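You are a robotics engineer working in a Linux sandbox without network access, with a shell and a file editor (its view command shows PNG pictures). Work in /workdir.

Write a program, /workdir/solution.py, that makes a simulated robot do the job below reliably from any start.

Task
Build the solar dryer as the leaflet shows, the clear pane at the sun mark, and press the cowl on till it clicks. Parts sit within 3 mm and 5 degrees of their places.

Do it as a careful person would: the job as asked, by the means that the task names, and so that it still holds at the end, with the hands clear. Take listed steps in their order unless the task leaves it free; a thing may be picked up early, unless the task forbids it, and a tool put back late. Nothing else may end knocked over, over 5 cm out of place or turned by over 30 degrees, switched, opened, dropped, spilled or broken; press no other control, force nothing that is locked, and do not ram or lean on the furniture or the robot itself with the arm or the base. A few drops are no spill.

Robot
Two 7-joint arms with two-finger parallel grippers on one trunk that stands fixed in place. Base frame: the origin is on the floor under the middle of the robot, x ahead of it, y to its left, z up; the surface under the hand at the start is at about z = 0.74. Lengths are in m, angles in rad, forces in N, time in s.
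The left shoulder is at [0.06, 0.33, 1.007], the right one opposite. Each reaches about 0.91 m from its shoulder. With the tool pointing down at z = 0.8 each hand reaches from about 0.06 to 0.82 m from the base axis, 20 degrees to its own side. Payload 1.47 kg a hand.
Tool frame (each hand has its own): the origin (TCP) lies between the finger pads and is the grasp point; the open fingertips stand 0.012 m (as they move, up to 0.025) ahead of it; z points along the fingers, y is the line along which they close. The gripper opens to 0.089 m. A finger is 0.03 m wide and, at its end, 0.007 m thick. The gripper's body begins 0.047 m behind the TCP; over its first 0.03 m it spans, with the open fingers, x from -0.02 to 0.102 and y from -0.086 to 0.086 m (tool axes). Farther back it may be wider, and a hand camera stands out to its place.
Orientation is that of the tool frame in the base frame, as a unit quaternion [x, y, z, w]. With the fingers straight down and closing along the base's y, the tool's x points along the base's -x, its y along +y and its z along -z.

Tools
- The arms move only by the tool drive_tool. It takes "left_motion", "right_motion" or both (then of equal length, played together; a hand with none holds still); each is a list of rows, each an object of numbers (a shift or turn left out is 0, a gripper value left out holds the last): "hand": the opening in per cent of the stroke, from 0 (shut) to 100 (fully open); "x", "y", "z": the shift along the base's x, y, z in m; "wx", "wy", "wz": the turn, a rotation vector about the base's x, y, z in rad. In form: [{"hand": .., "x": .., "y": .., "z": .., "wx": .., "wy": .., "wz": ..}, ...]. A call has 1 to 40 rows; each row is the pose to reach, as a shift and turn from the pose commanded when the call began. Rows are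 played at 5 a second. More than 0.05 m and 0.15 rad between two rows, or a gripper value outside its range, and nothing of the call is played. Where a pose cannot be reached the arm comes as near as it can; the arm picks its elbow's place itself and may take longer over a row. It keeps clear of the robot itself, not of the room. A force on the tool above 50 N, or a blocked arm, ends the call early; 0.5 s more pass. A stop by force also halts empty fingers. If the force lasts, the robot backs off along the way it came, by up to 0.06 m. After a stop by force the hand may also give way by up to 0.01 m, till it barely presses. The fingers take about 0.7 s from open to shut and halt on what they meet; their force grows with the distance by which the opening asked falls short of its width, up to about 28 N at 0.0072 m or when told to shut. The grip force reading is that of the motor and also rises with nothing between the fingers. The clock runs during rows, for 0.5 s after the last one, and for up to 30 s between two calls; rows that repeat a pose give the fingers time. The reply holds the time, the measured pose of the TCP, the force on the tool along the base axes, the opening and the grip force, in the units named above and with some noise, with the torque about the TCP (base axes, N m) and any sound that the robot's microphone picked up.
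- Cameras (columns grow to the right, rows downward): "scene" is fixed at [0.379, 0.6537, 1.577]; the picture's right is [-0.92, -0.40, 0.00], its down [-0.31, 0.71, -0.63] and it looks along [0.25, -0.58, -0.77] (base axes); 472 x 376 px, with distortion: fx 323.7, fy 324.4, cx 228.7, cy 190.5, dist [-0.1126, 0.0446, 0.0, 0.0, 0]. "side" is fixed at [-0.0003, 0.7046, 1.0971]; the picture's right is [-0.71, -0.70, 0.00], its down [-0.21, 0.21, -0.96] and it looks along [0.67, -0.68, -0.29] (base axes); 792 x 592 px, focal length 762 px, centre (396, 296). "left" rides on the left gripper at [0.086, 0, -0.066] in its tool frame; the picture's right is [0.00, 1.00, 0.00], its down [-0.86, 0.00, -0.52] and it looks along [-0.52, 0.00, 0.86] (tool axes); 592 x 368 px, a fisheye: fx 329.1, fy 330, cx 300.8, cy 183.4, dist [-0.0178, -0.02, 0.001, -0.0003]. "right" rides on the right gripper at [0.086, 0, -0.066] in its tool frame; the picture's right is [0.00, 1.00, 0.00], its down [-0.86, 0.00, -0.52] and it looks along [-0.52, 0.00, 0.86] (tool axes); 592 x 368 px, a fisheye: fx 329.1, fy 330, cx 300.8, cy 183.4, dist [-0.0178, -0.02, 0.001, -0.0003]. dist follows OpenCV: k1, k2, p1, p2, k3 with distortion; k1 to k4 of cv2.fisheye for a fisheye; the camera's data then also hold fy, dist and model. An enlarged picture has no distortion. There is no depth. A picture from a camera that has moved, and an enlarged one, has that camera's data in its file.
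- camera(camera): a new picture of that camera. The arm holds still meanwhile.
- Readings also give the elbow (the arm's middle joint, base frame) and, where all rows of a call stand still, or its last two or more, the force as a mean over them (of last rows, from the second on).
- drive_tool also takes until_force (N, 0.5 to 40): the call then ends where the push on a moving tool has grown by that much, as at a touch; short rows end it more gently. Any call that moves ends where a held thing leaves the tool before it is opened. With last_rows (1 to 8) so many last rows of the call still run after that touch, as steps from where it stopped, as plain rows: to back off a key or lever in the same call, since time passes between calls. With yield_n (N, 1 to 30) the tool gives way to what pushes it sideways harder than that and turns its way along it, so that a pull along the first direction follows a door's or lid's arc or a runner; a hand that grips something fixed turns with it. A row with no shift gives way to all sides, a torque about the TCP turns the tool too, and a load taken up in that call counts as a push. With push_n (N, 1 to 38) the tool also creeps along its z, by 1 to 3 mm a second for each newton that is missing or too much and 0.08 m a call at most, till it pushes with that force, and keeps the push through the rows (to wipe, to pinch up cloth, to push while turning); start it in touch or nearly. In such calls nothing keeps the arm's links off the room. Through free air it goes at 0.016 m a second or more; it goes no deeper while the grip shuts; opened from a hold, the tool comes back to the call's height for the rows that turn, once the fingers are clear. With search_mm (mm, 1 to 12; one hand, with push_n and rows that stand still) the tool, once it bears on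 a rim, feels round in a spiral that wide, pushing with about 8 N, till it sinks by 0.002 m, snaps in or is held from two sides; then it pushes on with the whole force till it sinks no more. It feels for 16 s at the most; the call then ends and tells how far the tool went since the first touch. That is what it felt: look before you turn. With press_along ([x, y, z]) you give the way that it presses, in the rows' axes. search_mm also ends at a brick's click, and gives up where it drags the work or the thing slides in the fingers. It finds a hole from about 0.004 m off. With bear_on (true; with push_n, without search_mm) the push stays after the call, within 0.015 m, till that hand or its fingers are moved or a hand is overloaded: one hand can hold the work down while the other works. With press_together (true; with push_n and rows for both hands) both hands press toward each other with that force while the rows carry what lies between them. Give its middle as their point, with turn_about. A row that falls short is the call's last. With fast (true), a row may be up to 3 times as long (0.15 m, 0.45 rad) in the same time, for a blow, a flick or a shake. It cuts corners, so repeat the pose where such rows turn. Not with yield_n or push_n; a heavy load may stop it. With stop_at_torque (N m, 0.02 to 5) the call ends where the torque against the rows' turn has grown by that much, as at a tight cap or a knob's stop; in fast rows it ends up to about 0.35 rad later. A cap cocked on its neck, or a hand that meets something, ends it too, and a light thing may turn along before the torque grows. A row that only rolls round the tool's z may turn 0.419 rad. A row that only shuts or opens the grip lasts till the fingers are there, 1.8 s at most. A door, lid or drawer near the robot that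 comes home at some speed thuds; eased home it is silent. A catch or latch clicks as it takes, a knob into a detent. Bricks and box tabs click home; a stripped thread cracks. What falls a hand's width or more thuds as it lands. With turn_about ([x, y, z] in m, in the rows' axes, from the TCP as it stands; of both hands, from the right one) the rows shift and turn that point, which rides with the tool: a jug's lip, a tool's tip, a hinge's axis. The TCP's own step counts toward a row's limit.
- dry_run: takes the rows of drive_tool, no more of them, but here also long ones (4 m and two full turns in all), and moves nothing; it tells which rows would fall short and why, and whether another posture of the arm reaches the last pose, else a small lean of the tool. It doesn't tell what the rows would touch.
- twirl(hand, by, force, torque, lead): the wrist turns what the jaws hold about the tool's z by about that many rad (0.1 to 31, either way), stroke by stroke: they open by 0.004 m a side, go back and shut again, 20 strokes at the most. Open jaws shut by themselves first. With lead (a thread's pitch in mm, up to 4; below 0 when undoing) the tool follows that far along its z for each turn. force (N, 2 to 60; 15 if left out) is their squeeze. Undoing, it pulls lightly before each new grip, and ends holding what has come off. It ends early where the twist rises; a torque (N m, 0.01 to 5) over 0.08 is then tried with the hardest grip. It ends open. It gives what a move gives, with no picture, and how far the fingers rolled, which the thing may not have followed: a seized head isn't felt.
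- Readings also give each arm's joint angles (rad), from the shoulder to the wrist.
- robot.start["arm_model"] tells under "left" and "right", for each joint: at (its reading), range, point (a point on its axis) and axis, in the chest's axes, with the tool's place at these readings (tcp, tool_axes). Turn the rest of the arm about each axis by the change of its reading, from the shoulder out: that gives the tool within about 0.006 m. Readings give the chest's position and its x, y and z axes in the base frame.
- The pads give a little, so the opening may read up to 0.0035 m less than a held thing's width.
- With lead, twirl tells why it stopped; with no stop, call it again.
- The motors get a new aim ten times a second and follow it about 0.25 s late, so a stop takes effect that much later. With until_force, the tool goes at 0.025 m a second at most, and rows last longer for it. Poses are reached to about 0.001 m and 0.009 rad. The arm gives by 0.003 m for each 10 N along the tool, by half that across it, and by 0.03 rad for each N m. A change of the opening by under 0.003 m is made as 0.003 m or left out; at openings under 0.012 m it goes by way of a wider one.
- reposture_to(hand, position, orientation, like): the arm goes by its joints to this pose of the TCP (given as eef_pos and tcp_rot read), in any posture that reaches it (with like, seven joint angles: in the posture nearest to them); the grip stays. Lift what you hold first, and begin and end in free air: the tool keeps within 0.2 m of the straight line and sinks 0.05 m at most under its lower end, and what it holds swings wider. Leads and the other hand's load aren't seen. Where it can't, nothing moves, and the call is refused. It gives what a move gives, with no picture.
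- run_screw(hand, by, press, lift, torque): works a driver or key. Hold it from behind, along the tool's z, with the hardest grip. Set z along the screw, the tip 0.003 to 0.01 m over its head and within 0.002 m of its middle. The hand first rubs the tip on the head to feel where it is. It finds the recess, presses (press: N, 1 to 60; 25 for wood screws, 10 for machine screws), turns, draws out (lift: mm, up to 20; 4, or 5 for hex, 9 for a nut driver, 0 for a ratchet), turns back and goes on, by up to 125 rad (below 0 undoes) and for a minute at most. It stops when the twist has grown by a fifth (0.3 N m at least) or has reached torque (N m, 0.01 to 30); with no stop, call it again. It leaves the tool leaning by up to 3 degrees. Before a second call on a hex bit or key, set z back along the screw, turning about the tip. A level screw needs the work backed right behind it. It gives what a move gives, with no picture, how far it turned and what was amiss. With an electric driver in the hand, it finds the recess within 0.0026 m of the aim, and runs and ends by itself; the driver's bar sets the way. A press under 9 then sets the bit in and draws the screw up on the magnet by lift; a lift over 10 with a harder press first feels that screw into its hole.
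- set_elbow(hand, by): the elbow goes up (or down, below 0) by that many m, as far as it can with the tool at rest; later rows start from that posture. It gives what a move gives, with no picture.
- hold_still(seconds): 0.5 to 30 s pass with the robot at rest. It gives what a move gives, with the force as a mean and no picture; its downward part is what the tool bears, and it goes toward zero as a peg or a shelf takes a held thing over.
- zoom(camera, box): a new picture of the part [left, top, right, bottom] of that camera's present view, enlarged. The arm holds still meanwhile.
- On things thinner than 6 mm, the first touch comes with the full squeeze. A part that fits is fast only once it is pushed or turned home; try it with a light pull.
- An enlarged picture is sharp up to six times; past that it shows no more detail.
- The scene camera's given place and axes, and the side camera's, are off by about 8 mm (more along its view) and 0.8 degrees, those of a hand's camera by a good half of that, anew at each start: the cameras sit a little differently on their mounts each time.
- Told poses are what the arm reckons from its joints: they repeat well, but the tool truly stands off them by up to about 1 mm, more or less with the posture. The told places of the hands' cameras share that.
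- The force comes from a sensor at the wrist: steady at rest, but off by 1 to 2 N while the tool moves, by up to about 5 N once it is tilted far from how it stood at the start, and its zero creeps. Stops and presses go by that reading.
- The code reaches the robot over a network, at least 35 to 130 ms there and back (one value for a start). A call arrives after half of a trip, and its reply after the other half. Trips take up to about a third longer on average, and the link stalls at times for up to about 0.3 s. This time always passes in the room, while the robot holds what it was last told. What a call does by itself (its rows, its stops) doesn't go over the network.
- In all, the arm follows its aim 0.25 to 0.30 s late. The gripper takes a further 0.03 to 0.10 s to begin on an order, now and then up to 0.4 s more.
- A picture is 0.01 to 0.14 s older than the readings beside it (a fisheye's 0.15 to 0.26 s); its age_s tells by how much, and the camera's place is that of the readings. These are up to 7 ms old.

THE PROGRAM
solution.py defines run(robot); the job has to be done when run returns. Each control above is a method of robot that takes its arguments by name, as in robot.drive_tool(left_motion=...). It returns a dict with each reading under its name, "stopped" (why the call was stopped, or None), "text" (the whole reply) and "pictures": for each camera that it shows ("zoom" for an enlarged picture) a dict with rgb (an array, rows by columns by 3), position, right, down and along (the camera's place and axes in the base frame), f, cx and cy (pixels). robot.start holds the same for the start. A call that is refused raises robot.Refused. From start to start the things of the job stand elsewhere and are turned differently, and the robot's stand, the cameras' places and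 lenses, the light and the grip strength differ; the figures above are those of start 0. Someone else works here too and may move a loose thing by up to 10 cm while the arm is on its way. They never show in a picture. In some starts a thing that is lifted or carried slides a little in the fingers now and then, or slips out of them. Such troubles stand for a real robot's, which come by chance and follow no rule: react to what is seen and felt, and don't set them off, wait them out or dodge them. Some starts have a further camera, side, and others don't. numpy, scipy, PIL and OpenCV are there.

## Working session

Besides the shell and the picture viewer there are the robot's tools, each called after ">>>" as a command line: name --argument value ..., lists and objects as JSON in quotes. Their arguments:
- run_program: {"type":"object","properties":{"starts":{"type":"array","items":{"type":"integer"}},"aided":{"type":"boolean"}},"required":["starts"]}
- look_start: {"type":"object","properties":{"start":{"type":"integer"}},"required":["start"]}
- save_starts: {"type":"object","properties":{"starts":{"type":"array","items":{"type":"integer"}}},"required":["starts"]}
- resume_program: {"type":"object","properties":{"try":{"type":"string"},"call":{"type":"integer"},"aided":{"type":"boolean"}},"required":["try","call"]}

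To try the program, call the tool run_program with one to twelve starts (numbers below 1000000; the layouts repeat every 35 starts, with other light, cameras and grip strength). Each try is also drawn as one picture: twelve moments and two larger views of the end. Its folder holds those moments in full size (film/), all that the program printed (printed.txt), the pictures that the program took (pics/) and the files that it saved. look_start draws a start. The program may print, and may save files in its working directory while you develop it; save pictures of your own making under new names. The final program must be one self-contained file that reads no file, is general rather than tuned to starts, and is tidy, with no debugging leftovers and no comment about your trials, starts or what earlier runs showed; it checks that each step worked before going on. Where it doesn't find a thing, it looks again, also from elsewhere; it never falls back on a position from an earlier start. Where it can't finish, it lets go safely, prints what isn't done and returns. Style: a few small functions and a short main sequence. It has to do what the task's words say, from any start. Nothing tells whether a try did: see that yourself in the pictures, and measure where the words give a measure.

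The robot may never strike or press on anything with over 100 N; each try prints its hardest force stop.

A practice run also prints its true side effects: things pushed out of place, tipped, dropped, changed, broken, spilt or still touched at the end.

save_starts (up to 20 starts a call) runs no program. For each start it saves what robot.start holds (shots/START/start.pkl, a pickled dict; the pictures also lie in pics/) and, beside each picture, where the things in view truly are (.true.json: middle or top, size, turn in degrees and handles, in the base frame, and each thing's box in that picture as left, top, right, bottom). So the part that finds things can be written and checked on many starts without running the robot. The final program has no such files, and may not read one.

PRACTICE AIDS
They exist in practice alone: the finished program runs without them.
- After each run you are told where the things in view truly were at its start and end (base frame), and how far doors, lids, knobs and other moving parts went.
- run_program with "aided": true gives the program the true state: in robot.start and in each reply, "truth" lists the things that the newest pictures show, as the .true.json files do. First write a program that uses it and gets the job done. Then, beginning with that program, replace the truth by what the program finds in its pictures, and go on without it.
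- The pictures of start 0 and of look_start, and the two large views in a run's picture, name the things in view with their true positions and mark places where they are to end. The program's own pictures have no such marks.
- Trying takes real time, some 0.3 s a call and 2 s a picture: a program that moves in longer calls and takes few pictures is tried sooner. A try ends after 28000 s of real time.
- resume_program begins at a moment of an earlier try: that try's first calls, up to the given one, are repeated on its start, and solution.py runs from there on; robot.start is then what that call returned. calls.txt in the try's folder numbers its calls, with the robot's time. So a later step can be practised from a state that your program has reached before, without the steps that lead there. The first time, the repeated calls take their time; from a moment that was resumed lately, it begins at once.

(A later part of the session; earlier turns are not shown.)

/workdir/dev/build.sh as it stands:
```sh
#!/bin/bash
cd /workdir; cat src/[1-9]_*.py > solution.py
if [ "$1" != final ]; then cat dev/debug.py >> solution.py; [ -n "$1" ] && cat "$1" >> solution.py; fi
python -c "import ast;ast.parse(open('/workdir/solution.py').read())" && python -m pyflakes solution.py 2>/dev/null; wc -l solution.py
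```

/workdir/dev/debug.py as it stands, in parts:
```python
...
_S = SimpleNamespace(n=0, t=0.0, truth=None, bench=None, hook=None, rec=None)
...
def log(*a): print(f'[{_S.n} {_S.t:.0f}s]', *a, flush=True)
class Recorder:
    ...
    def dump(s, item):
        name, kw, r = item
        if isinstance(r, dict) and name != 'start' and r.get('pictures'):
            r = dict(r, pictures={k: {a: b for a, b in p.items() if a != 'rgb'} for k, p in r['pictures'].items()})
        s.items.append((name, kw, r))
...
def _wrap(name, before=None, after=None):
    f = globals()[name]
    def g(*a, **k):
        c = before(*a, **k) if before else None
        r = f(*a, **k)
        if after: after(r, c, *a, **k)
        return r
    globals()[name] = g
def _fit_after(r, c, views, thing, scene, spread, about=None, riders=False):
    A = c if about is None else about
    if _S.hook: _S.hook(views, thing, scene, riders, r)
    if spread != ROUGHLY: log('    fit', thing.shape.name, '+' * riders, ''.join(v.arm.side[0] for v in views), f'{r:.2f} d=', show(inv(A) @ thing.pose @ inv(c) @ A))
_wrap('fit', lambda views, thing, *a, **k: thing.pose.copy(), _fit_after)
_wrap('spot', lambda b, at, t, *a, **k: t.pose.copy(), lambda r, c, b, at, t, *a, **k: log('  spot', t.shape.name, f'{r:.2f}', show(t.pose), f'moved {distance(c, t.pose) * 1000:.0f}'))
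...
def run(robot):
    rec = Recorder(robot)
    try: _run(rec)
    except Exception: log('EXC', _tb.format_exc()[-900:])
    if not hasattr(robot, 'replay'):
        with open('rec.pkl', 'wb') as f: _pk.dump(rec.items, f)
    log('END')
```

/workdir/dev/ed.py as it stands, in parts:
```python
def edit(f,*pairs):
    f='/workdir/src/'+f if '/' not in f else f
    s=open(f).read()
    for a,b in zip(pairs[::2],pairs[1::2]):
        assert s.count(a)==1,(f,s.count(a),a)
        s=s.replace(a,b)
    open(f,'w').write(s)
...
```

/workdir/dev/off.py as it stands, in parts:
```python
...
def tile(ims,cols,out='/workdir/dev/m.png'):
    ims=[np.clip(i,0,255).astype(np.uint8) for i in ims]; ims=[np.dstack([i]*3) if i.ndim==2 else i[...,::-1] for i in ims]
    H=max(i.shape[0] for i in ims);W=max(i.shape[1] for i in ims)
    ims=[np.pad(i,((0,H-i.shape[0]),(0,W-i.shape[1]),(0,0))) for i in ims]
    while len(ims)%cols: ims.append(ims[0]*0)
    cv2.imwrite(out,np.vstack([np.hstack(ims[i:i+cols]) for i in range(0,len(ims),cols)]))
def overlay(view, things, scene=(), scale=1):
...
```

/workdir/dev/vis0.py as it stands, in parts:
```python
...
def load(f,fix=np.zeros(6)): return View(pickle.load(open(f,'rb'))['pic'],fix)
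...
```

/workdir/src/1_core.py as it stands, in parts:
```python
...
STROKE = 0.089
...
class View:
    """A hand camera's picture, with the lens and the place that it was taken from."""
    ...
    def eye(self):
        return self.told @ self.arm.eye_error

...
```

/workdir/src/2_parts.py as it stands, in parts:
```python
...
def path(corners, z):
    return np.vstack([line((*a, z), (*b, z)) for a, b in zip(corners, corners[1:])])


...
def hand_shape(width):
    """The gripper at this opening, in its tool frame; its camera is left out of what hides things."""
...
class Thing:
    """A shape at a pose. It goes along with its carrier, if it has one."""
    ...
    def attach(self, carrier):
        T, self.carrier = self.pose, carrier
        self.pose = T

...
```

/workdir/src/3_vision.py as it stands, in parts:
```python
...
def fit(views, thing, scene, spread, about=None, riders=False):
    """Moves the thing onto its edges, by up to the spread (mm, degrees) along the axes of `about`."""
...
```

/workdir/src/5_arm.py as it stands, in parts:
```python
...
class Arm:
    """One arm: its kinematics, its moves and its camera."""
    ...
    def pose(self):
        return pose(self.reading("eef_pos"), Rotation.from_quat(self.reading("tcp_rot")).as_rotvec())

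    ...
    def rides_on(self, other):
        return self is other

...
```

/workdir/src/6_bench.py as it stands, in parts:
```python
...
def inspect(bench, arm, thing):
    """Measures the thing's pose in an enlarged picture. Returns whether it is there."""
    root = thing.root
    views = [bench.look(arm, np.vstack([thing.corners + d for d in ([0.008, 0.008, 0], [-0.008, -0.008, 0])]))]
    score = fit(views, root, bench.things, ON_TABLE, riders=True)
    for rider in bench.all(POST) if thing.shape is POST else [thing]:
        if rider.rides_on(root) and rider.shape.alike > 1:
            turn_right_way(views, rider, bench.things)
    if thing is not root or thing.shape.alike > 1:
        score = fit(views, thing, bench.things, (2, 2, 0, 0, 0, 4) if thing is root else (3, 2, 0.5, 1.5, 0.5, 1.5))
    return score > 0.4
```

>>> run_program --starts '[1,4]' --aided true

```text
start 1: the program ran to its end; ended at 222 s after 144 calls; force stops 0; side effects: none; picture: runs/011_start1/film.png
truly, at the start (base frame, m): dryer base middle [0.549, -0.058, 0.753], turned -91.0 degrees; heat stone middle [0.666, 0.394, 0.751], turned -37.0 degrees; grooved post middle [0.392, 0.348, 0.829], turned -91.0 degrees; grooved post middle [0.447, 0.347, 0.829], turned 89.0 degrees; grooved post middle [0.502, 0.346, 0.829], turned -1.0 degrees; grooved post middle [0.557, 0.345, 0.829], turned -91.0 degrees; runner wall middle [0.627, 0.276, 0.813], turned 175.0 degrees; runner wall middle [0.613, 0.105, 0.813], turned -5.0 degrees; black panel middle [0.622, 0.213, 0.814], turned -5.0 degrees; clear pane middle [0.618, 0.165, 0.814], turned -5.0 degrees; drying sieve middle [0.422, 0.21, 0.749], turned -156.0 degrees; drying sieve middle [0.359,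 -0.271, 0.749], turned 62.0 degrees; dryer roof middle [0.576, -0.313, 0.753], turned -91.0 degrees; chimney pipe middle [0.374, -0.502, 0.775], turned 73.0 degrees; stem thermometer middle [0.576, -0.478, 0.761], turned -90.0 degrees; chimney cowl middle [0.75, -0.384, 0.76], turned 124.0 degrees
truly, at the end (base frame, m): dryer base middle [0.549, -0.058, 0.753], turned -91.0 degrees; heat stone middle [0.666, 0.394, 0.751], turned -37.0 degrees; grooved post middle [0.392, 0.348, 0.829], turned -91.0 degrees; grooved post middle [0.447, 0.347, 0.829], turned 89.0 degrees; grooved post middle [0.502, 0.346, 0.829], turned -1.0 degrees; grooved post middle [0.557, 0.345, 0.829], turned -91.0 degrees; runner wall middle [0.627, 0.276, 0.813], turned 175.0 degrees; runner wall middle [0.613, 0.105, 0.813], turned -5.0 degrees; black panel middle [0.622, 0.213, 0.814], turned -5.0 degrees; clear pane middle [0.618, 0.165, 0.814], turned -5.0 degrees; drying sieve middle [0.422, 0.21, 0.749], turned -156.0 degrees; drying sieve middle [0.359, -0.271, 0.749], turned 62.0 degrees; dryer roof middle [0.576, -0.313, 0.753], turned -91.0 degrees; chimney pipe middle [0.374, -0.502, 0.775], turned 73.0 degrees; stem thermometer middle [0.576, -0.478, 0.761], turned -90.0 degrees; chimney cowl middle [0.75, -0.384, 0.76], turned 124.0 degrees
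.0 0.0 0.0 -1.4 moved 945
[42 62s]   spot sieve 0.73 360.1 -269.6 740.0 -0.0 0.0 62.0 moved 866
[42 62s]   spot sieve 0.62 422.8 210.4 740.0 -0.0 0.0 24.2 moved 878
[42 62s]   spot stone 0.46 666.9 393.6 740.0 0.0 0.0 143.7 moved 1071
[42 62s]   spot cowl 0.48 750.5 -382.7 740.0 -0.0 -0.0 -0.0 moved 1121
[42 62s]   spot pipe 0.47 374.9 -501.3 740.0 -0.0 0.0 0.0 moved 969
[42 62s]   spot thermometer 0.40 576.5 -477.1 740.0 0.0 0.0 0.0 moved 1052
[42 62s] site 549.8 -57.5 740.0 -0.0 -0.0 -91.0 []
[42 62s] MOUNT stone
[42 62s]   plan stone left cost 0.62 pick [669. 392. 774.] hd 144 tilt 10 put [550. -60. 795.] hd 89
[44 80s]   spot stone 0.42 666.7 393.5 740.0 0.0 0.0 141.9 moved 0
[45 80s]     fit stone + l 0.39 d= 1.5 0.6 0.0 0.0 0.0 0.7
[59 100s]   spot stone 0.49 667.0 393.7 740.0 0.0 0.0 143.3 moved 2
[59 100s]   plan stone left cost 0.62 pick [669. 392. 774.] hd 143 tilt 10 put [550. -60. 795.] hd 89
[61 105s]   spot stone 0.43 666.6 393.2 740.0 0.0 0.0 143.3 moved 1
[62 105s]     fit stone + l 0.38 d= 0.0 0.1 -0.0 -0.0 -0.0 -0.7
[76 125s]   spot stone 0.46 666.9 393.8 740.0 0.0 0.0 143.0 moved 1
[76 125s]   plan stone left cost 0.62 pick [669. 392. 774.] hd 143 tilt 10 put [550. -60. 795.] hd 89
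[78 130s]   spot stone 0.42 667.1 393.0 740.0 0.0 0.0 142.8 moved 1
[79 130s]     fit stone + l 0.38 d= 1.8 0.1 -0.0 -0.0 -0.0 -0.1
[93 149s]   spot stone 0.44 667.2 394.1 740.0 0.0 0.0 143.8 moved 2
[93 149s]   plan stone left cost 0.62 pick [669. 392. 774.] hd 144 tilt 10 put [550. -60. 795.] hd 89
[95 155s]   spot stone 0.38 666.5 393.1 740.0 -0.0 0.0 142.5 moved 1
[96 155s]     fit stone + l 0.36 d= 1.3 0.1 -0.0 -0.0 -0.0 0.1
[110 175s]   spot stone 0.46 667.4 393.7 740.0 0.0 0.0 143.6 moved 2
[110 175s]   plan stone left cost 0.62 pick [667. 394. 772.] hd -36 tilt 0 put [550. -58. 792.] hd -91
[112 178s]   spot stone 0.48 667.5 393.7 740.0 0.0 0.0 142.3 moved 0
[113 178s]     fit stone + l 0.36 d= -0.6 0.8 0.0 -0.0 -0.0 0.3
[127 197s]   spot stone 0.47 667.1 394.1 740.0 0.0 0.0 142.9 moved 1
[127 197s]   plan stone left cost 0.61 pick [669. 392. 774.] hd 143 tilt 10 put [550. -60. 795.] hd 89
[129 202s]   spot stone 0.41 665.9 393.7 740.0 -0.0 0.0 143.5 moved 1
[130 202s]     fit stone + l 0.34 d= 0.4 0.1 -0.0 -0.0 -0.0 -0.8
[144 222s]   spot stone 0.46 667.2 394.0 740.0 0.0 0.0 143.3 moved 2
[144 222s]   plan stone left cost 0.62 pick [669. 392. 774.] hd 143 tilt 10 put [550. -60. 795.] hd 89
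Not finished: the stone could not be made out.
[144 222s] END

start 4: the program ran to its end; ended at 297 s after 193 calls; force stops 0; side effects: none; picture: runs/011_start4/film.png
truly, at the start (base frame, m): dryer base middle [0.557, -0.001, 0.753], turned -85.0 degrees; heat stone middle [0.52, 0.364, 0.751], turned -85.0 degrees; grooved post middle [0.607, 0.43, 0.829], turned -78.0 degrees; grooved post middle [0.66, 0.441, 0.829], turned 102.0 degrees; grooved post middle [0.714, 0.453, 0.829], turned 12.0 degrees; grooved post middle [0.768, 0.465, 0.829], turned -78.0 degrees; runner wall middle [0.73, 0.335, 0.813], turned 173.0 degrees; runner wall middle [0.711, 0.165, 0.813], turned -7.0 degrees; black panel middle [0.723, 0.273, 0.814], turned -7.0 degrees; clear pane middle [0.718, 0.225, 0.814], turned -7.0 degrees; drying sieve middle [0.461, 0.213, 0.749], turned 90.0 degrees; drying sieve middle [0.493, -0.218, 0.749], turned -93.0 degrees; dryer roof middle [0.675, -0.247, 0.753], turned -89.0 degrees; chimney pipe middle [0.834, -0.426, 0.775], turned 96.0 degrees; stem thermometer middle [0.654, -0.416, 0.761], turned 68.0 degrees; chimney cowl middle [0.741, -0.506, 0.76], turned -67.0 degrees
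truly, at the end (base frame, m): dryer base middle [0.557, -0.001, 0.753], turned -85.0 degrees; heat stone middle [0.557, -0.001, 0.773], turned -85.0 degrees; grooved post middle [0.607, 0.43, 0.829], turned -78.0 degrees; grooved post middle [0.66, 0.441, 0.829], turned 102.0 degrees; grooved post middle [0.714, 0.453, 0.829], turned 12.0 degrees; grooved post middle [0.768, 0.465, 0.829], turned -78.0 degrees; runner wall middle [0.73, 0.335, 0.813], turned 173.0 degrees; runner wall middle [0.711, 0.165, 0.813], turned -7.0 degrees; black panel middle [0.723, 0.273, 0.814], turned -7.0 degrees; clear pane middle [0.718, 0.225, 0.814], turned -7.0 degrees; drying sieve middle [0.461, 0.213, 0.749], turned 90.0 degrees; drying sieve middle [0.493, -0.218, 0.749], turned -93.0 degrees; dryer roof middle [0.675, -0.247, 0.753], turned -89.0 degrees; chimney pipe middle [0.834, -0.426, 0.775], turned 96.0 degrees; stem thermometer middle [0.654, -0.416, 0.761], turned 68.0 degrees; chimney cowl middle [0.741, -0.506, 0.76], turned -67.0 degrees
2s]     fit stone  lr 0.69 d= -0.2 0.3 -0.3 0.2 -0.1 -0.1
[88 142s]   SEATED stone True -0.3 -0.4 -1.2 0.1 0.1 -0.1
[90 150s] MOUNT post
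[90 150s]   plan post left cost 0.26 pick [708. 453. 902.] hd 12 tilt 18 put [629. -73. 902.] hd -85
[93 153s]   spot stand 0.61 687.2 447.4 740.0 -0.0 0.0 -167.7 moved 0
[94 153s]     fit stand + l 0.45 d= 0.0 -0.4 0.0 -0.0 0.0 0.1
[94 153s]     fit post  l 0.29 d= 0.0 0.1 0.0 0.0 0.0 0.3
[108 172s]   spot stand 0.34 687.7 448.0 740.0 -0.0 0.0 -167.8 moved 1
[108 172s]   plan post left cost 0.32 pick [602. 429. 902.] hd 12 tilt 18 put [629. -73. 902.] hd -85
[110 178s]   spot stand 0.51 687.0 448.1 740.0 0.0 -0.0 12.4 moved 1
[111 178s]     fit stand + l 0.41 d= -0.0 -0.2 -0.0 -0.0 0.0 0.3
[111 178s]     fit post  l 0.34 d= -0.2 -0.1 -0.0 -0.0 0.1 0.1
[125 197s]   spot stand 0.36 687.3 447.9 740.0 -0.0 0.0 -167.5 moved 1
[125 197s]   plan post left cost 0.36 pick [760. 464. 902.] hd 12 tilt 26 put [629. -71. 903.] hd -85
[127 204s]   spot stand 0.61 687.5 448.0 740.0 0.0 0.0 12.4 moved 0
[128 204s]     fit stand + l 0.42 d= 0.5 -0.0 0.0 -0.0 0.0 0.0
[128 204s]     fit post  l 0.32 d= 0.1 0.0 -0.0 0.0 0.0 0.1
[142 221s]   spot stand 0.38 687.4 448.3 740.0 -0.0 0.0 -167.5 moved 1
[142 221s]   plan post left cost 0.16 pick [709. 453. 902.] hd 13 tilt 18 put [624. -79. 902.] hd 5
[144 227s]   spot stand 0.54 687.4 448.1 740.0 0.0 0.0 12.6 moved 0
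[145 227s]     fit stand + l 0.42 d= 0.5 0.1 0.0 -0.0 -0.0 -0.1
[145 227s]     fit post  l 0.30 d= -0.1 0.4 -0.0 0.2 0.0 -0.1
[159 246s]   spot stand 0.36 687.1 447.7 740.0 -0.0 0.0 -167.5 moved 0
[159 246s]   plan post left cost 0.18 pick [655. 440. 902.] hd 13 tilt 18 put [624. -79. 902.] hd 5
[161 252s]   spot stand 0.68 687.6 448.1 740.0 -0.0 -0.0 -167.6 moved 1
[162 252s]     fit stand + l 0.42 d= 0.5 0.1 -0.0 0.0 0.0 0.0
[162 252s]     fit post  l 0.32 d= 0.2 -0.2 -0.0 -0.1 -0.0 0.1
[176 272s]   spot stand 0.37 686.9 447.9 740.0 -0.0 0.0 -167.5 moved 0
[176 272s]   plan post left cost 0.22 pick [601. 429. 902.] hd 13 tilt 18 put [624. -79. 902.] hd 5
[178 278s]   spot stand 0.48 686.8 448.4 740.0 -0.0 -0.0 -167.5 moved 1
[179 278s]     fit stand + l 0.39 d= -0.3 0.3 -0.0 -0.0 -0.0 0.0
[179 278s]     fit post  l 0.37 d= -0.2 -0.1 -0.0 -0.1 0.1 0.1
[193 297s]   spot stand 0.37 687.2 447.7 740.0 -0.0 0.0 -167.6 moved 0
[193 297s]   plan post left cost 0.28 pick [655. 440. 902.] hd 13 tilt 18 put [629. -73. 902.] hd -85
Not finished: the post could not be made out.
[193 297s] END
```

```bash
cd /workdir && python - <<'E'
import sys; sys.path.insert(0,'dev'); from ed import *
edit('dev/debug.py',"_wrap('fit', lambda views, thing, *a, **k: thing.pose.copy(), _fit_after)",
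'''_S.fits = []
_pic = Arm.picture
def _picture(self, *a, **k):
    v = _pic(self, *a, **k); v.n = _S.n; return v
Arm.picture = _picture
def _fit_before(views, thing, scene, spread, about=None, riders=False):
    ts = list(scene) + [thing] * (thing not in scene)
    _S.fits.append(dict(n=_S.n, views=[dict(n=v.n, side=v.arm.side, eye=v.eye, lens={k: x for k, x in v.lens.items() if k != 'rgb'}, hands=[(h.pose, h.shape.points[:, 1].max(), getattr(h, 'w', 0.089)) for h in v.hands]) for v in views],
        scene=[(t.shape.name, t.pose, ts.index(t.carrier) if t.carrier in ts else None) for t in ts], thing=ts.index(thing), spread=spread, about=about, riders=riders))
    return thing.pose.copy()
_hand = Arm.hand
def _hand2(self, T=None, width=None):
    h = _hand(self, T, width); h.w = round(float(np.clip(self.width if width is None else width, 0, STROKE)), 3); return h
Arm.hand = _hand2
_wrap('fit', _fit_before, _fit_after)''',
"    if _S.hook: _S.hook(views, thing, scene, riders, r)\n","    _S.fits[-1].update(score=r, result=thing.pose)\n",
"log('    fit', thing.shape.name,","log(f'    fit#{len(_S.fits) - 1}', thing.shape.name,",
"_pk.dump(rec.items, f)","_pk.dump(dict(calls=rec.items, fits=_S.fits), f)")
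E
cat >> dev/off.py <<'E'
SH={v.name:v for v in list(globals().values()) if isinstance(v,Shape)}
def rundir(r):
    return r if '/' in str(r) else sorted(glob.glob(f'/workdir/runs/*{r}'))[-1]
import functools as _ft
@_ft.cache
def rec(r): return pickle.load(open(rundir(r)+'/rec.pkl','rb'))
def getfit(r,k,after=False):
    f=rec(r)['fits'][k]; views=[]
    for v in f['views']:
        rgb=cv2.imread(glob.glob(f"{rundir(r)}/pics/{v['n']+1:03d}_*.png")[0])[...,::-1]
        V=View(dict(v['lens'],rgb=rgb),SimpleNamespace(eye_error=np.eye(4),side=v['side'])); V.told=v['eye']; V.n=v['n']
        V.hands=[Thing(hand_shape(w),T) for T,_,w in v['hands']]; views.append(V)
    ts=[Thing(SH[n],T.copy()) for n,T,c in f['scene']]
    for t,(n,T,c) in zip(ts,f['scene']):
        if c is not None: t.attach(ts[c])
    th=ts[f['thing']]
    if after: th.pose=f['result']
    return SimpleNamespace(views=views,thing=th,scene=ts,spread=f['spread'],about=f['about'],riders=f['riders'],score=f['score'],result=f['result'],n=f['n'])
def fitpics(r,k,scale=1,after=True,all=False):
    f=getfit(r,k,after); T=f.scene if all else [t for t in f.scene if t is f.thing or f.riders and t.rides_on(f.thing)]
    return [overlay(v,T,f.scene,scale) for v in f.views]
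E
cat > dev/v.py <<'E'
# usage: v.py cols scale run:fit[a|b] ...
exec(open('/workdir/dev/off.py').read())
ims=[]
for a in sys.argv[3:]:
    r,k=a.split(':'); ims+=fitpics(r,int(k.rstrip('ab')),float(sys.argv[2]),'b' not in k,'a' in k)
tile(ims,int(sys.argv[1]))
E
sed -i 's/score > 0.4$/score > 0.2/' src/6_bench.py; dev/build.sh; head -70 runs/011_start4/printed.txt; sed -n 70,100p runs/011_start4/printed.txt
```

```text
1478 solution.py
[16 23s]   spot base 0.32 552.4 -1.0 740.0 0.0 0.0 95.0 moved 923
[18 27s]     fit base  l 0.89 d= 0.8 -8.4 8.8 0.2 -0.0 -0.0
[18 27s]     fit base  l 0.89 d= 0.0 0.0 0.1 0.2 -0.1 -0.0
[20 29s]     fit base  l 0.85 d= 1.1 -7.2 8.2 0.2 -0.1 -0.1
[20 29s]     fit base  l 0.85 d= 0.0 0.0 0.1 0.2 -0.1 -0.0
[22 31s]     fit base  l 0.89 d= -3.7 -6.3 8.8 0.0 -0.2 0.0
[22 31s]     fit base  l 0.89 d= -0.0 0.0 0.1 0.0 -0.2 -0.0
[24 34s]     fit base  l 0.88 d= -0.6 -10.3 7.5 0.2 -0.1 -0.0
[24 34s]     fit base  l 0.89 d= 0.0 0.0 -0.0 0.3 -0.1 -0.0
[26 38s]     fit base  l 0.89 d= 4.6 -5.4 8.7 0.2 0.1 -0.1
[26 38s]     fit base  l 0.89 d= -0.0 0.0 0.1 0.2 0.1 -0.0
[28 40s]     fit base  l 0.81 d= 2.0 -7.4 8.8 0.3 -0.1 -0.0
[28 40s]     fit base  l 0.81 d= -0.0 0.1 0.1 0.1 -0.1 0.0
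[29 43s] calibrate left True 3.9 5.8 9.0 0.4 -0.1 -0.2 | base 556.7 -0.3 740.0 -0.0 -0.0 -84.8
[31 46s]     fit base  r 0.92 d= -2.6 -4.4 -8.6 -0.2 0.0 0.1
[31 46s]     fit base  r 0.92 d= 0.0 -0.0 0.0 -0.2 0.0 0.0
[33 48s]     fit base  r 0.83 d= -3.5 -2.9 -9.0 -0.2 0.1 0.1
[33 48s]     fit base  r 0.83 d= -0.0 -0.0 0.1 -0.1 0.0 0.0
[35 50s]     fit base  r 0.92 d= -5.4 0.5 -7.9 -0.1 0.2 0.1
[35 50s]     fit base  r 0.92 d= 0.0 -0.0 0.0 -0.1 0.2 0.0
[37 54s]     fit base  r 0.92 d= -0.9 -7.1 -7.2 -0.2 0.0 0.0
[37 54s]     fit base  r 0.92 d= 0.0 -0.0 -0.1 -0.2 0.0 -0.0
[39 57s]     fit base  r 0.92 d= 4.3 -3.2 -8.3 -0.0 -0.1 0.1
[39 57s]     fit base  r 0.92 d= -0.0 -0.0 0.0 -0.1 -0.1 0.0
[41 59s]     fit base  r 0.86 d= -2.0 -4.6 -8.9 -0.2 0.0 0.2
[41 59s]     fit base  r 0.86 d= -0.0 -0.0 -0.0 -0.2 0.0 0.0
[42 63s] calibrate right True 3.0 -2.4 -8.2 0.2 0.2 0.2 | base 557.1 -0.4 740.0 -0.0 -0.0 -84.9
[42 63s]   spot roof 0.41 674.8 -246.3 740.0 0.0 0.0 91.0 moved 1031
[42 63s]   spot rack 0.31 721.2 251.2 740.0 0.0 0.0 -6.6 moved 1063
[42 63s]   spot stand 0.35 687.1 447.9 740.0 -0.0 0.0 -167.5 moved 1105
[42 63s]   spot sieve 0.71 493.3 -216.5 740.0 0.0 0.0 87.2 moved 915
[42 63s]   spot sieve 0.66 461.1 213.6 740.0 -0.0 -0.0 90.3 moved 898
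[42 63s]   spot stone 0.46 520.7 363.6 740.0 -0.0 0.0 96.0 moved 975
[42 63s]   spot cowl 0.43 740.3 -504.2 740.0 -0.0 -0.0 -0.0 moved 1162
[42 63s]   spot pipe 0.65 833.4 -425.7 740.0 -0.0 -0.0 -0.0 moved 1193
[42 63s]   spot thermometer 0.42 653.5 -415.4 740.0 0.0 0.0 -0.0 moved 1071
[42 63s] site 557.1 -0.4 740.0 -0.0 -0.0 -84.9 []
[42 63s] MOUNT stone
[42 63s]   plan stone left cost 0.17 pick [520. 366. 774.] hd -84 tilt 10 put [557.   2. 795.] hd -85
[44 80s]   spot stone 0.42 520.6 363.7 740.0 0.0 0.0 96.6 moved 0
[45 80s]     fit stone + l 0.38 d= -0.6 1.3 -0.0 0.0 0.0 -1.2
[59 100s]   spot stone 0.45 519.8 363.1 740.0 0.0 0.0 95.9 moved 1
[59 100s]   plan stone left cost 0.17 pick [520. 366. 774.] hd -84 tilt 10 put [557.   2. 795.] hd -85
[61 104s]   spot stone 0.45 520.5 364.0 740.0 0.0 0.0 96.1 moved 1
[62 104s]     fit stone + l 0.40 d= -0.7 1.2 -0.0 -0.0 0.0 -0.6
[62 104s]   plan stone left cost 0.02 pick [519. 366. 774.] hd -84 tilt 10 put [557.   2. 795.] hd -85
[66 112s]   took, width 0.0479
[66 112s]   way z 0.874 0.874 n 16
[72 122s]   lookout 337.6 -0.2 892.3 180.0 -79.0 -0.0
[76 128s]     fit base + lr 0.55 d= -0.3 0.3 0.0 0.0 -0.0 0.0
[76 128s]     fit base + l 0.87 d= -0.1 -0.4 0.6 -0.0 0.1 0.1
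[76 128s]     fit base + r 0.86 d= -0.1 0.9 0.1 -0.0 0.1 -0.1
[76 128s]     fit stone  lr 0.50 d= -1.6 -0.5 1.1 -0.0 0.1 -0.1
[82 137s]   IN stone True rel goal -0.1 -0.8 -0.9 -0.1 0.2 -0.0 F [ 0.6 -0.7  1.6] calls 6
[88 142s]     fit base + lr 0.62 d= 0.1 0.2 0.0 0.0 0.0 -0.0
[88 142s]     fit base + l 0.84 d= -0.0 -0.1 0.4 0.0 0.1 0.0
[88 142s]     fit base + r 0.82 d= -0.1 0.8 0.2 -0.1 0.1 -0.1
[88 142s]     fit stone  lr 0.69 d= -0.2 0.3 -0.3 0.2 -0.1 -0.1
[88 142s]   SEATED stone True -0.3 -0.4 -1.2 0.1 0.1 -0.1
[90 150s] MOUNT post
[90 150s]   plan post left cost 0.26 pick [708. 453. 902.] hd 12 tilt 18 put [629. -73. 902.] hd -85
[93 153s]   spot stand 0.61 687.2 447.4 740.0 -0.0 0.0 -167.7 moved 0
[94 153s]     fit stand + l 0.45 d= 0.0 -0.4 0.0 -0.0 0.0 0.1
[94 153s]     fit post  l 0.29 d= 0.0 0.1 0.0 0.0 0.0 0.3
[108 172s]   spot stand 0.34 687.7 448.0 740.0 -0.0 0.0 -167.8 moved 1
[108 172s]   plan post left cost 0.32 pick [602. 429. 902.] hd 12 tilt 18 put [629. -73. 902.] hd -85
[110 178s]   spot stand 0.51 687.0 448.1 740.0 0.0 -0.0 12.4 moved 1
[111 178s]     fit stand + l 0.41 d= -0.0 -0.2 -0.0 -0.0 0.0 0.3
[111 178s]     fit post  l 0.34 d= -0.2 -0.1 -0.0 -0.0 0.1 0.1
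[125 197s]   spot stand 0.36 687.3 447.9 740.0 -0.0 0.0 -167.5 moved 1
[125 197s]   spot stand 0.36 687.3 447.9 740.0 -0.0 0.0 -167.5 moved 1
[125 197s]   plan post left cost 0.36 pick [760. 464. 902.] hd 12 tilt 26 put [629. -71. 903.] hd -85
[127 204s]   spot stand 0.61 687.5 448.0 740.0 0.0 0.0 12.4 moved 0
[128 204s]     fit stand + l 0.42 d= 0.5 -0.0 0.0 -0.0 0.0 0.0
[128 204s]     fit post  l 0.32 d= 0.1 0.0 -0.0 0.0 0.0 0.1
[142 221s]   spot stand 0.38 687.4 448.3 740.0 -0.0 0.0 -167.5 moved 1
[142 221s]   plan post left cost 0.16 pick [709. 453. 902.] hd 13 tilt 18 put [624. -79. 902.] hd 5
[144 227s]   spot stand 0.54 687.4 448.1 740.0 0.0 0.0 12.6 moved 0
[145 227s]     fit stand + l 0.42 d= 0.5 0.1 0.0 -0.0 -0.0 -0.1
[145 227s]     fit post  l 0.30 d= -0.1 0.4 -0.0 0.2 0.0 -0.1
[159 246s]   spot stand 0.36 687.1 447.7 740.0 -0.0 0.0 -167.5 moved 0
[159 246s]   plan post left cost 0.18 pick [655. 440. 902.] hd 13 tilt 18 put [624. -79. 902.] hd 5
[161 252s]   spot stand 0.68 687.6 448.1 740.0 -0.0 -0.0 -167.6 moved 1
[162 252s]     fit stand + l 0.42 d= 0.5 0.1 -0.0 0.0 0.0 0.0
[162 252s]     fit post  l 0.32 d= 0.2 -0.2 -0.0 -0.1 -0.0 0.1
[176 272s]   spot stand 0.37 686.9 447.9 740.0 -0.0 0.0 -167.5 moved 0
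[176 272s]   plan post left cost 0.22 pick [601. 429. 902.] hd 13 tilt 18 put [624. -79. 902.] hd 5
[178 278s]   spot stand 0.48 686.8 448.4 740.0 -0.0 -0.0 -167.5 moved 1
[179 278s]     fit stand + l 0.39 d= -0.3 0.3 -0.0 -0.0 -0.0 0.0
[179 278s]     fit post  l 0.37 d= -0.2 -0.1 -0.0 -0.1 0.1 0.1
[193 297s]   spot stand 0.37 687.2 447.7 740.0 -0.0 0.0 -167.6 moved 0
[193 297s]   plan post left cost 0.28 pick [655. 440. 902.] hd 13 tilt 18 put [629. -73. 902.] hd -85
Not finished: the post could not be made out.
[193 297s] END
```

>>> run_program --starts '[1,4]' --aided true

```text
start 1: the program ran to its end; ended at 128 s after 66 calls; force stops 0; side effects: none; picture: runs/012_start1/film.png
truly, at the start (base frame, m): dryer base middle [0.549, -0.058, 0.753], turned -91.0 degrees; heat stone middle [0.666, 0.394, 0.751], turned -37.0 degrees; grooved post middle [0.392, 0.348, 0.829], turned -91.0 degrees; grooved post middle [0.447, 0.347, 0.829], turned 89.0 degrees; grooved post middle [0.502, 0.346, 0.829], turned -1.0 degrees; grooved post middle [0.557, 0.345, 0.829], turned -91.0 degrees; runner wall middle [0.627, 0.276, 0.813], turned 175.0 degrees; runner wall middle [0.613, 0.105, 0.813], turned -5.0 degrees; black panel middle [0.622, 0.213, 0.814], turned -5.0 degrees; clear pane middle [0.618, 0.165, 0.814], turned -5.0 degrees; drying sieve middle [0.422, 0.21, 0.749], turned -156.0 degrees; drying sieve middle [0.359, -0.271, 0.749], turned 62.0 degrees; dryer roof middle [0.576, -0.313, 0.753], turned -91.0 degrees; chimney pipe middle [0.374, -0.502, 0.775], turned 73.0 degrees; stem thermometer middle [0.576, -0.478, 0.761], turned -90.0 degrees; chimney cowl middle [0.75, -0.384, 0.76], turned 124.0 degrees
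truly, at the end (base frame, m): dryer base middle [0.549, -0.058, 0.753], turned -91.0 degrees; heat stone middle [0.55, -0.058, 0.775], turned -93.0 degrees; grooved post middle [0.392, 0.348, 0.829], turned -91.0 degrees; grooved post middle [0.447, 0.347, 0.829], turned 89.0 degrees; grooved post middle [0.502, 0.346, 0.829], turned -1.0 degrees; grooved post middle [0.557, 0.345, 0.829], turned -91.0 degrees; runner wall middle [0.627, 0.276, 0.813], turned 175.0 degrees; runner wall middle [0.613, 0.105, 0.813], turned -5.0 degrees; black panel middle [0.622, 0.213, 0.814], turned -5.0 degrees; clear pane middle [0.618, 0.165, 0.814], turned -5.0 degrees; drying sieve middle [0.422, 0.21, 0.749], turned -156.0 degrees; drying sieve middle [0.359, -0.271, 0.749], turned 62.0 degrees; dryer roof middle [0.576, -0.313, 0.753], turned -91.0 degrees; chimney pipe middle [0.374, -0.502, 0.775], turned 73.0 degrees; stem thermometer middle [0.576, -0.478, 0.761], turned -90.0 degrees; chimney cowl middle [0.75, -0.384, 0.76], turned 124.0 degrees
 0.1 -0.1 0.5 0.1 0.0
[26 41s]     fit#11 base  l 0.89 d= -2.2 -6.2 5.0 0.0 0.4 -0.3
[26 41s]     fit#12 base  l 0.89 d= 0.0 0.0 0.0 0.0 0.4 -0.0
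[28 43s]     fit#13 base  l 0.81 d= -2.6 0.9 3.6 0.5 0.2 -0.3
[28 43s]     fit#14 base  l 0.82 d= -0.0 0.1 0.3 0.3 0.2 -0.0
[29 46s] calibrate left True -2.6 3.0 5.0 0.4 -0.6 -0.1 | base 549.4 -58.2 740.0 -0.0 -0.0 -90.9
[31 49s]     fit#15 base  r 0.92 d= 3.1 0.1 1.2 0.1 -0.1 0.3
[31 49s]     fit#16 base  r 0.92 d= -0.0 0.0 0.0 0.1 -0.1 -0.0
[33 52s]     fit#17 base  r 0.83 d= 2.7 -0.6 1.1 -0.0 -0.2 0.3
[33 52s]     fit#18 base  r 0.83 d= 0.0 0.0 -0.0 -0.0 -0.1 -0.0
[35 54s]     fit#19 base  r 0.92 d= 0.3 -2.4 1.1 -0.2 -0.0 0.3
[35 54s]     fit#20 base  r 0.92 d= -0.0 -0.0 0.0 -0.3 -0.0 -0.0
[37 57s]     fit#21 base  r 0.92 d= 2.3 0.2 1.6 0.0 -0.1 0.4
[37 57s]     fit#22 base  r 0.92 d= -0.0 0.0 -0.0 0.0 -0.1 0.0
[39 60s]     fit#23 base  r 0.91 d= 1.2 4.0 1.3 0.2 0.1 0.3
[39 60s]     fit#24 base  r 0.92 d= 0.0 0.0 -0.0 0.2 0.1 -0.0
[41 63s]     fit#25 base  r 0.87 d= 3.8 0.8 0.1 0.1 -0.1 0.2
[41 63s]     fit#26 base  r 0.87 d= 0.0 0.0 0.0 0.1 -0.0 -0.0
[42 66s] calibrate right True -0.7 -1.9 1.0 0.1 -0.3 0.2 | base 550.2 -57.6 740.0 -0.0 -0.0 -90.8
[42 66s]   spot roof 0.46 577.4 -312.2 740.0 0.0 -0.0 89.5 moved 989
[42 66s]   spot rack 0.44 619.3 191.2 740.0 0.0 -0.0 -4.6 moved 984
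[42 66s]   spot stand 0.47 475.1 347.1 740.0 0.0 -0.0 178.8 moved 945
[42 66s]   spot sieve 0.69 359.9 -270.6 740.0 0.0 0.0 62.2 moved 866
[42 66s]   spot sieve 0.60 422.1 210.5 740.0 -0.0 0.0 24.3 moved 878
[42 66s]   spot stone 0.45 666.8 393.7 740.0 0.0 -0.0 143.5 moved 1071
[42 66s]   spot cowl 0.47 750.8 -382.8 740.0 0.0 -0.0 0.0 moved 1122
[42 66s]   spot pipe 0.46 375.4 -501.7 740.0 -0.0 0.0 0.0 moved 970
[42 66s]   spot thermometer 0.41 576.3 -477.6 740.0 0.0 0.0 -0.0 moved 1053
[42 66s] site 550.2 -57.6 740.0 -0.0 -0.0 -90.8 []
[42 66s] MOUNT stone
[42 66s]   plan stone left cost 0.62 pick [669. 392. 774.] hd 144 tilt 10 put [550. -60. 795.] hd 89
[44 85s]   spot stone 0.46 666.9 393.5 740.0 0.0 -0.0 143.2 moved 0
[45 85s]     fit#56 stone + l 0.40 d= 1.3 0.5 -0.0 -0.0 -0.0 -0.5
[45 85s]   plan stone left cost 0.46 pick [668. 392. 774.] hd 143 tilt 10 put [550. -60. 795.] hd 89
[52 96s]   took, width 0.0479
[52 96s]   way z 0.949 0.949 n 20
[58 108s]   lookout 344.4 17.5 892.6 180.0 -79.0 -20.0
[60 110s] REFUSED reposture_to it found no way there; nothing moved
Not finished: the right arm did not get through.
[66 128s] END

start 4: the program ran to its end; ended at 467 s after 307 calls; force stops 0; side effects: dryer wall holder tipped; dryer side0 on the floor; dryer back on the floor; dryer pane on the floor; dryer side0 was dropped, not set down; dryer side1 was dropped, not set down; picture: runs/012_start4/film.png
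truly, at the start (base frame, m): dryer base middle [0.557, -0.001, 0.753], turned -85.0 degrees; heat stone middle [0.52, 0.364, 0.751], turned -85.0 degrees; grooved post middle [0.607, 0.43, 0.829], turned -78.0 degrees; grooved post middle [0.66, 0.441, 0.829], turned 102.0 degrees; grooved post middle [0.714, 0.453, 0.829], turned 12.0 degrees; grooved post middle [0.768, 0.465, 0.829], turned -78.0 degrees; runner wall middle [0.73, 0.335, 0.813], turned 173.0 degrees; runner wall middle [0.711, 0.165, 0.813], turned -7.0 degrees; black panel middle [0.723, 0.273, 0.814], turned -7.0 degrees; clear pane middle [0.718, 0.225, 0.814], turned -7.0 degrees; drying sieve middle [0.461, 0.213, 0.749], turned 90.0 degrees; drying sieve middle [0.493, -0.218, 0.749], turned -93.0 degrees; dryer roof middle [0.675, -0.247, 0.753], turned -89.0 degrees; chimney pipe middle [0.834, -0.426, 0.775], turned 96.0 degrees; stem thermometer middle [0.654, -0.416, 0.761], turned 68.0 degrees; chimney cowl middle [0.741, -0.506, 0.76], turned -67.0 degrees
truly, at the end (base frame, m): dryer base middle [0.557, -0.001, 0.753], turned -85.0 degrees; heat stone middle [0.556, -0.001, 0.773], turned -85.0 degrees; grooved post middle [0.629, -0.079, 0.831], turned 95.0 degrees; grooved post middle [0.614, 0.089, 0.831], turned 95.0 degrees; grooved post middle [0.5, -0.091, 0.831], turned 5.0 degrees; grooved post middle [0.485, 0.078, 0.831], turned -85.0 degrees; runner wall middle [0.217, 0.253, 0.012], turned -10.0 degrees; runner wall middle [0.546, -0.293, 0.765], turned -92.0 degrees; black panel middle [0.337, -0.5, 0.002], turned -46.0 degrees; clear pane middle [-0.267, -0.256, 0.002], turned 171.0 degrees; drying sieve middle [0.461, 0.213, 0.749], turned 90.0 degrees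; drying sieve middle [0.489, -0.214, 0.749], turned -93.0 degrees; dryer roof middle [0.675, -0.247, 0.753], turned -89.0 degrees; chimney pipe middle [0.834, -0.426, 0.775], turned 96.0 degrees; stem thermometer middle [0.654, -0.416, 0.761], turned 68.0 degrees; chimney cowl middle [0.741, -0.506, 0.76], turned -67.0 degrees
 -0.0
[273 416s]     fit#162 post  lr 0.03 d= 0.1 -0.0 -0.0 -0.0 0.0 -0.0
[273 416s]     fit#163 post  lr 0.06 d= -0.3 -0.2 0.0 0.1 -0.1 0.0
[273 416s]     fit#164 runner wall  lr 0.43 d= 0.9 -0.3 -1.5 0.0 -0.8 -0.4
[274 419s]   stopped: stopped in row 4 (left hand): the force on the tool changed by as much as was asked; the commanded pose now li
[275 421s]   stopped: stopped in row 5 (left hand): the force on the tool changed by as much as was asked; the commanded pose now li
[277 423s]   stopped: stopped in row 5 (left hand): the force on the tool changed by as much as was asked; the commanded pose now li
[278 425s]   stopped: stopped in row 5 (left hand): the force on the tool changed by as much as was asked; the commanded pose now li
[280 427s]   stopped: stopped in row 5 (left hand): the force on the tool changed by as much as was asked; the commanded pose now li
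[281 429s]   stopped: stopped in row 5 (left hand): the force on the tool changed by as much as was asked; the commanded pose now li
[283 431s]   stopped: stopped in row 5 (left hand): the force on the tool changed by as much as was asked; the commanded pose now li
[284 433s]   stopped: stopped in row 6 (left hand): the force on the tool changed by as much as was asked; the commanded pose now li
[291 442s]   stopped: stopped in row 7 (left hand): the force on the tool changed by as much as was asked; the commanded pose now li
[292 444s]   stopped: stopped in row 6 (left hand): the force on the tool changed by as much as was asked; the commanded pose now li
[292 444s]   IN right runner wall False rel goal -1.4 0.3 118.5 0.8 -1.3 -1.0 F [ 0.7  0.3 -0.1] calls 19
[295 445s]     fit#165 base + lr 0.61 d= 0.4 -0.4 0.0 0.0 -0.0 -0.1
[295 445s]     fit#166 base + l 0.69 d= 0.1 -0.0 -0.0 -0.0 -0.0 0.0
[295 445s]     fit#167 base + r 0.63 d= -0.6 0.6 0.1 0.3 -0.1 -0.2
[295 445s]     fit#168 post  lr 0.68 d= -0.1 0.1 0.0 -0.1 0.0 -0.1
[295 445s]     fit#169 post  lr 0.41 d= 0.1 0.2 0.0 0.0 0.0 -0.0
[295 445s]     fit#170 runner wall  lr 0.64 d= -2.0 -0.1 7.8 -1.3 -0.1 -0.2
[301 455s]   stopped: stopped in row 8 (left hand): the force on the tool changed by as much as was asked; the commanded pose now li
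[302 457s]   stopped: stopped in row 7 (left hand): the force on the tool changed by as much as was asked; the commanded pose now li
[302 457s]   IN right runner wall False rel goal 0.8 -1.2 110.7 0.8 -1.7 -1.1 F [ 0.7  0.2 -0.2] calls 7
Not finished: the right runner wall did not go in.
[307 467s] END
```

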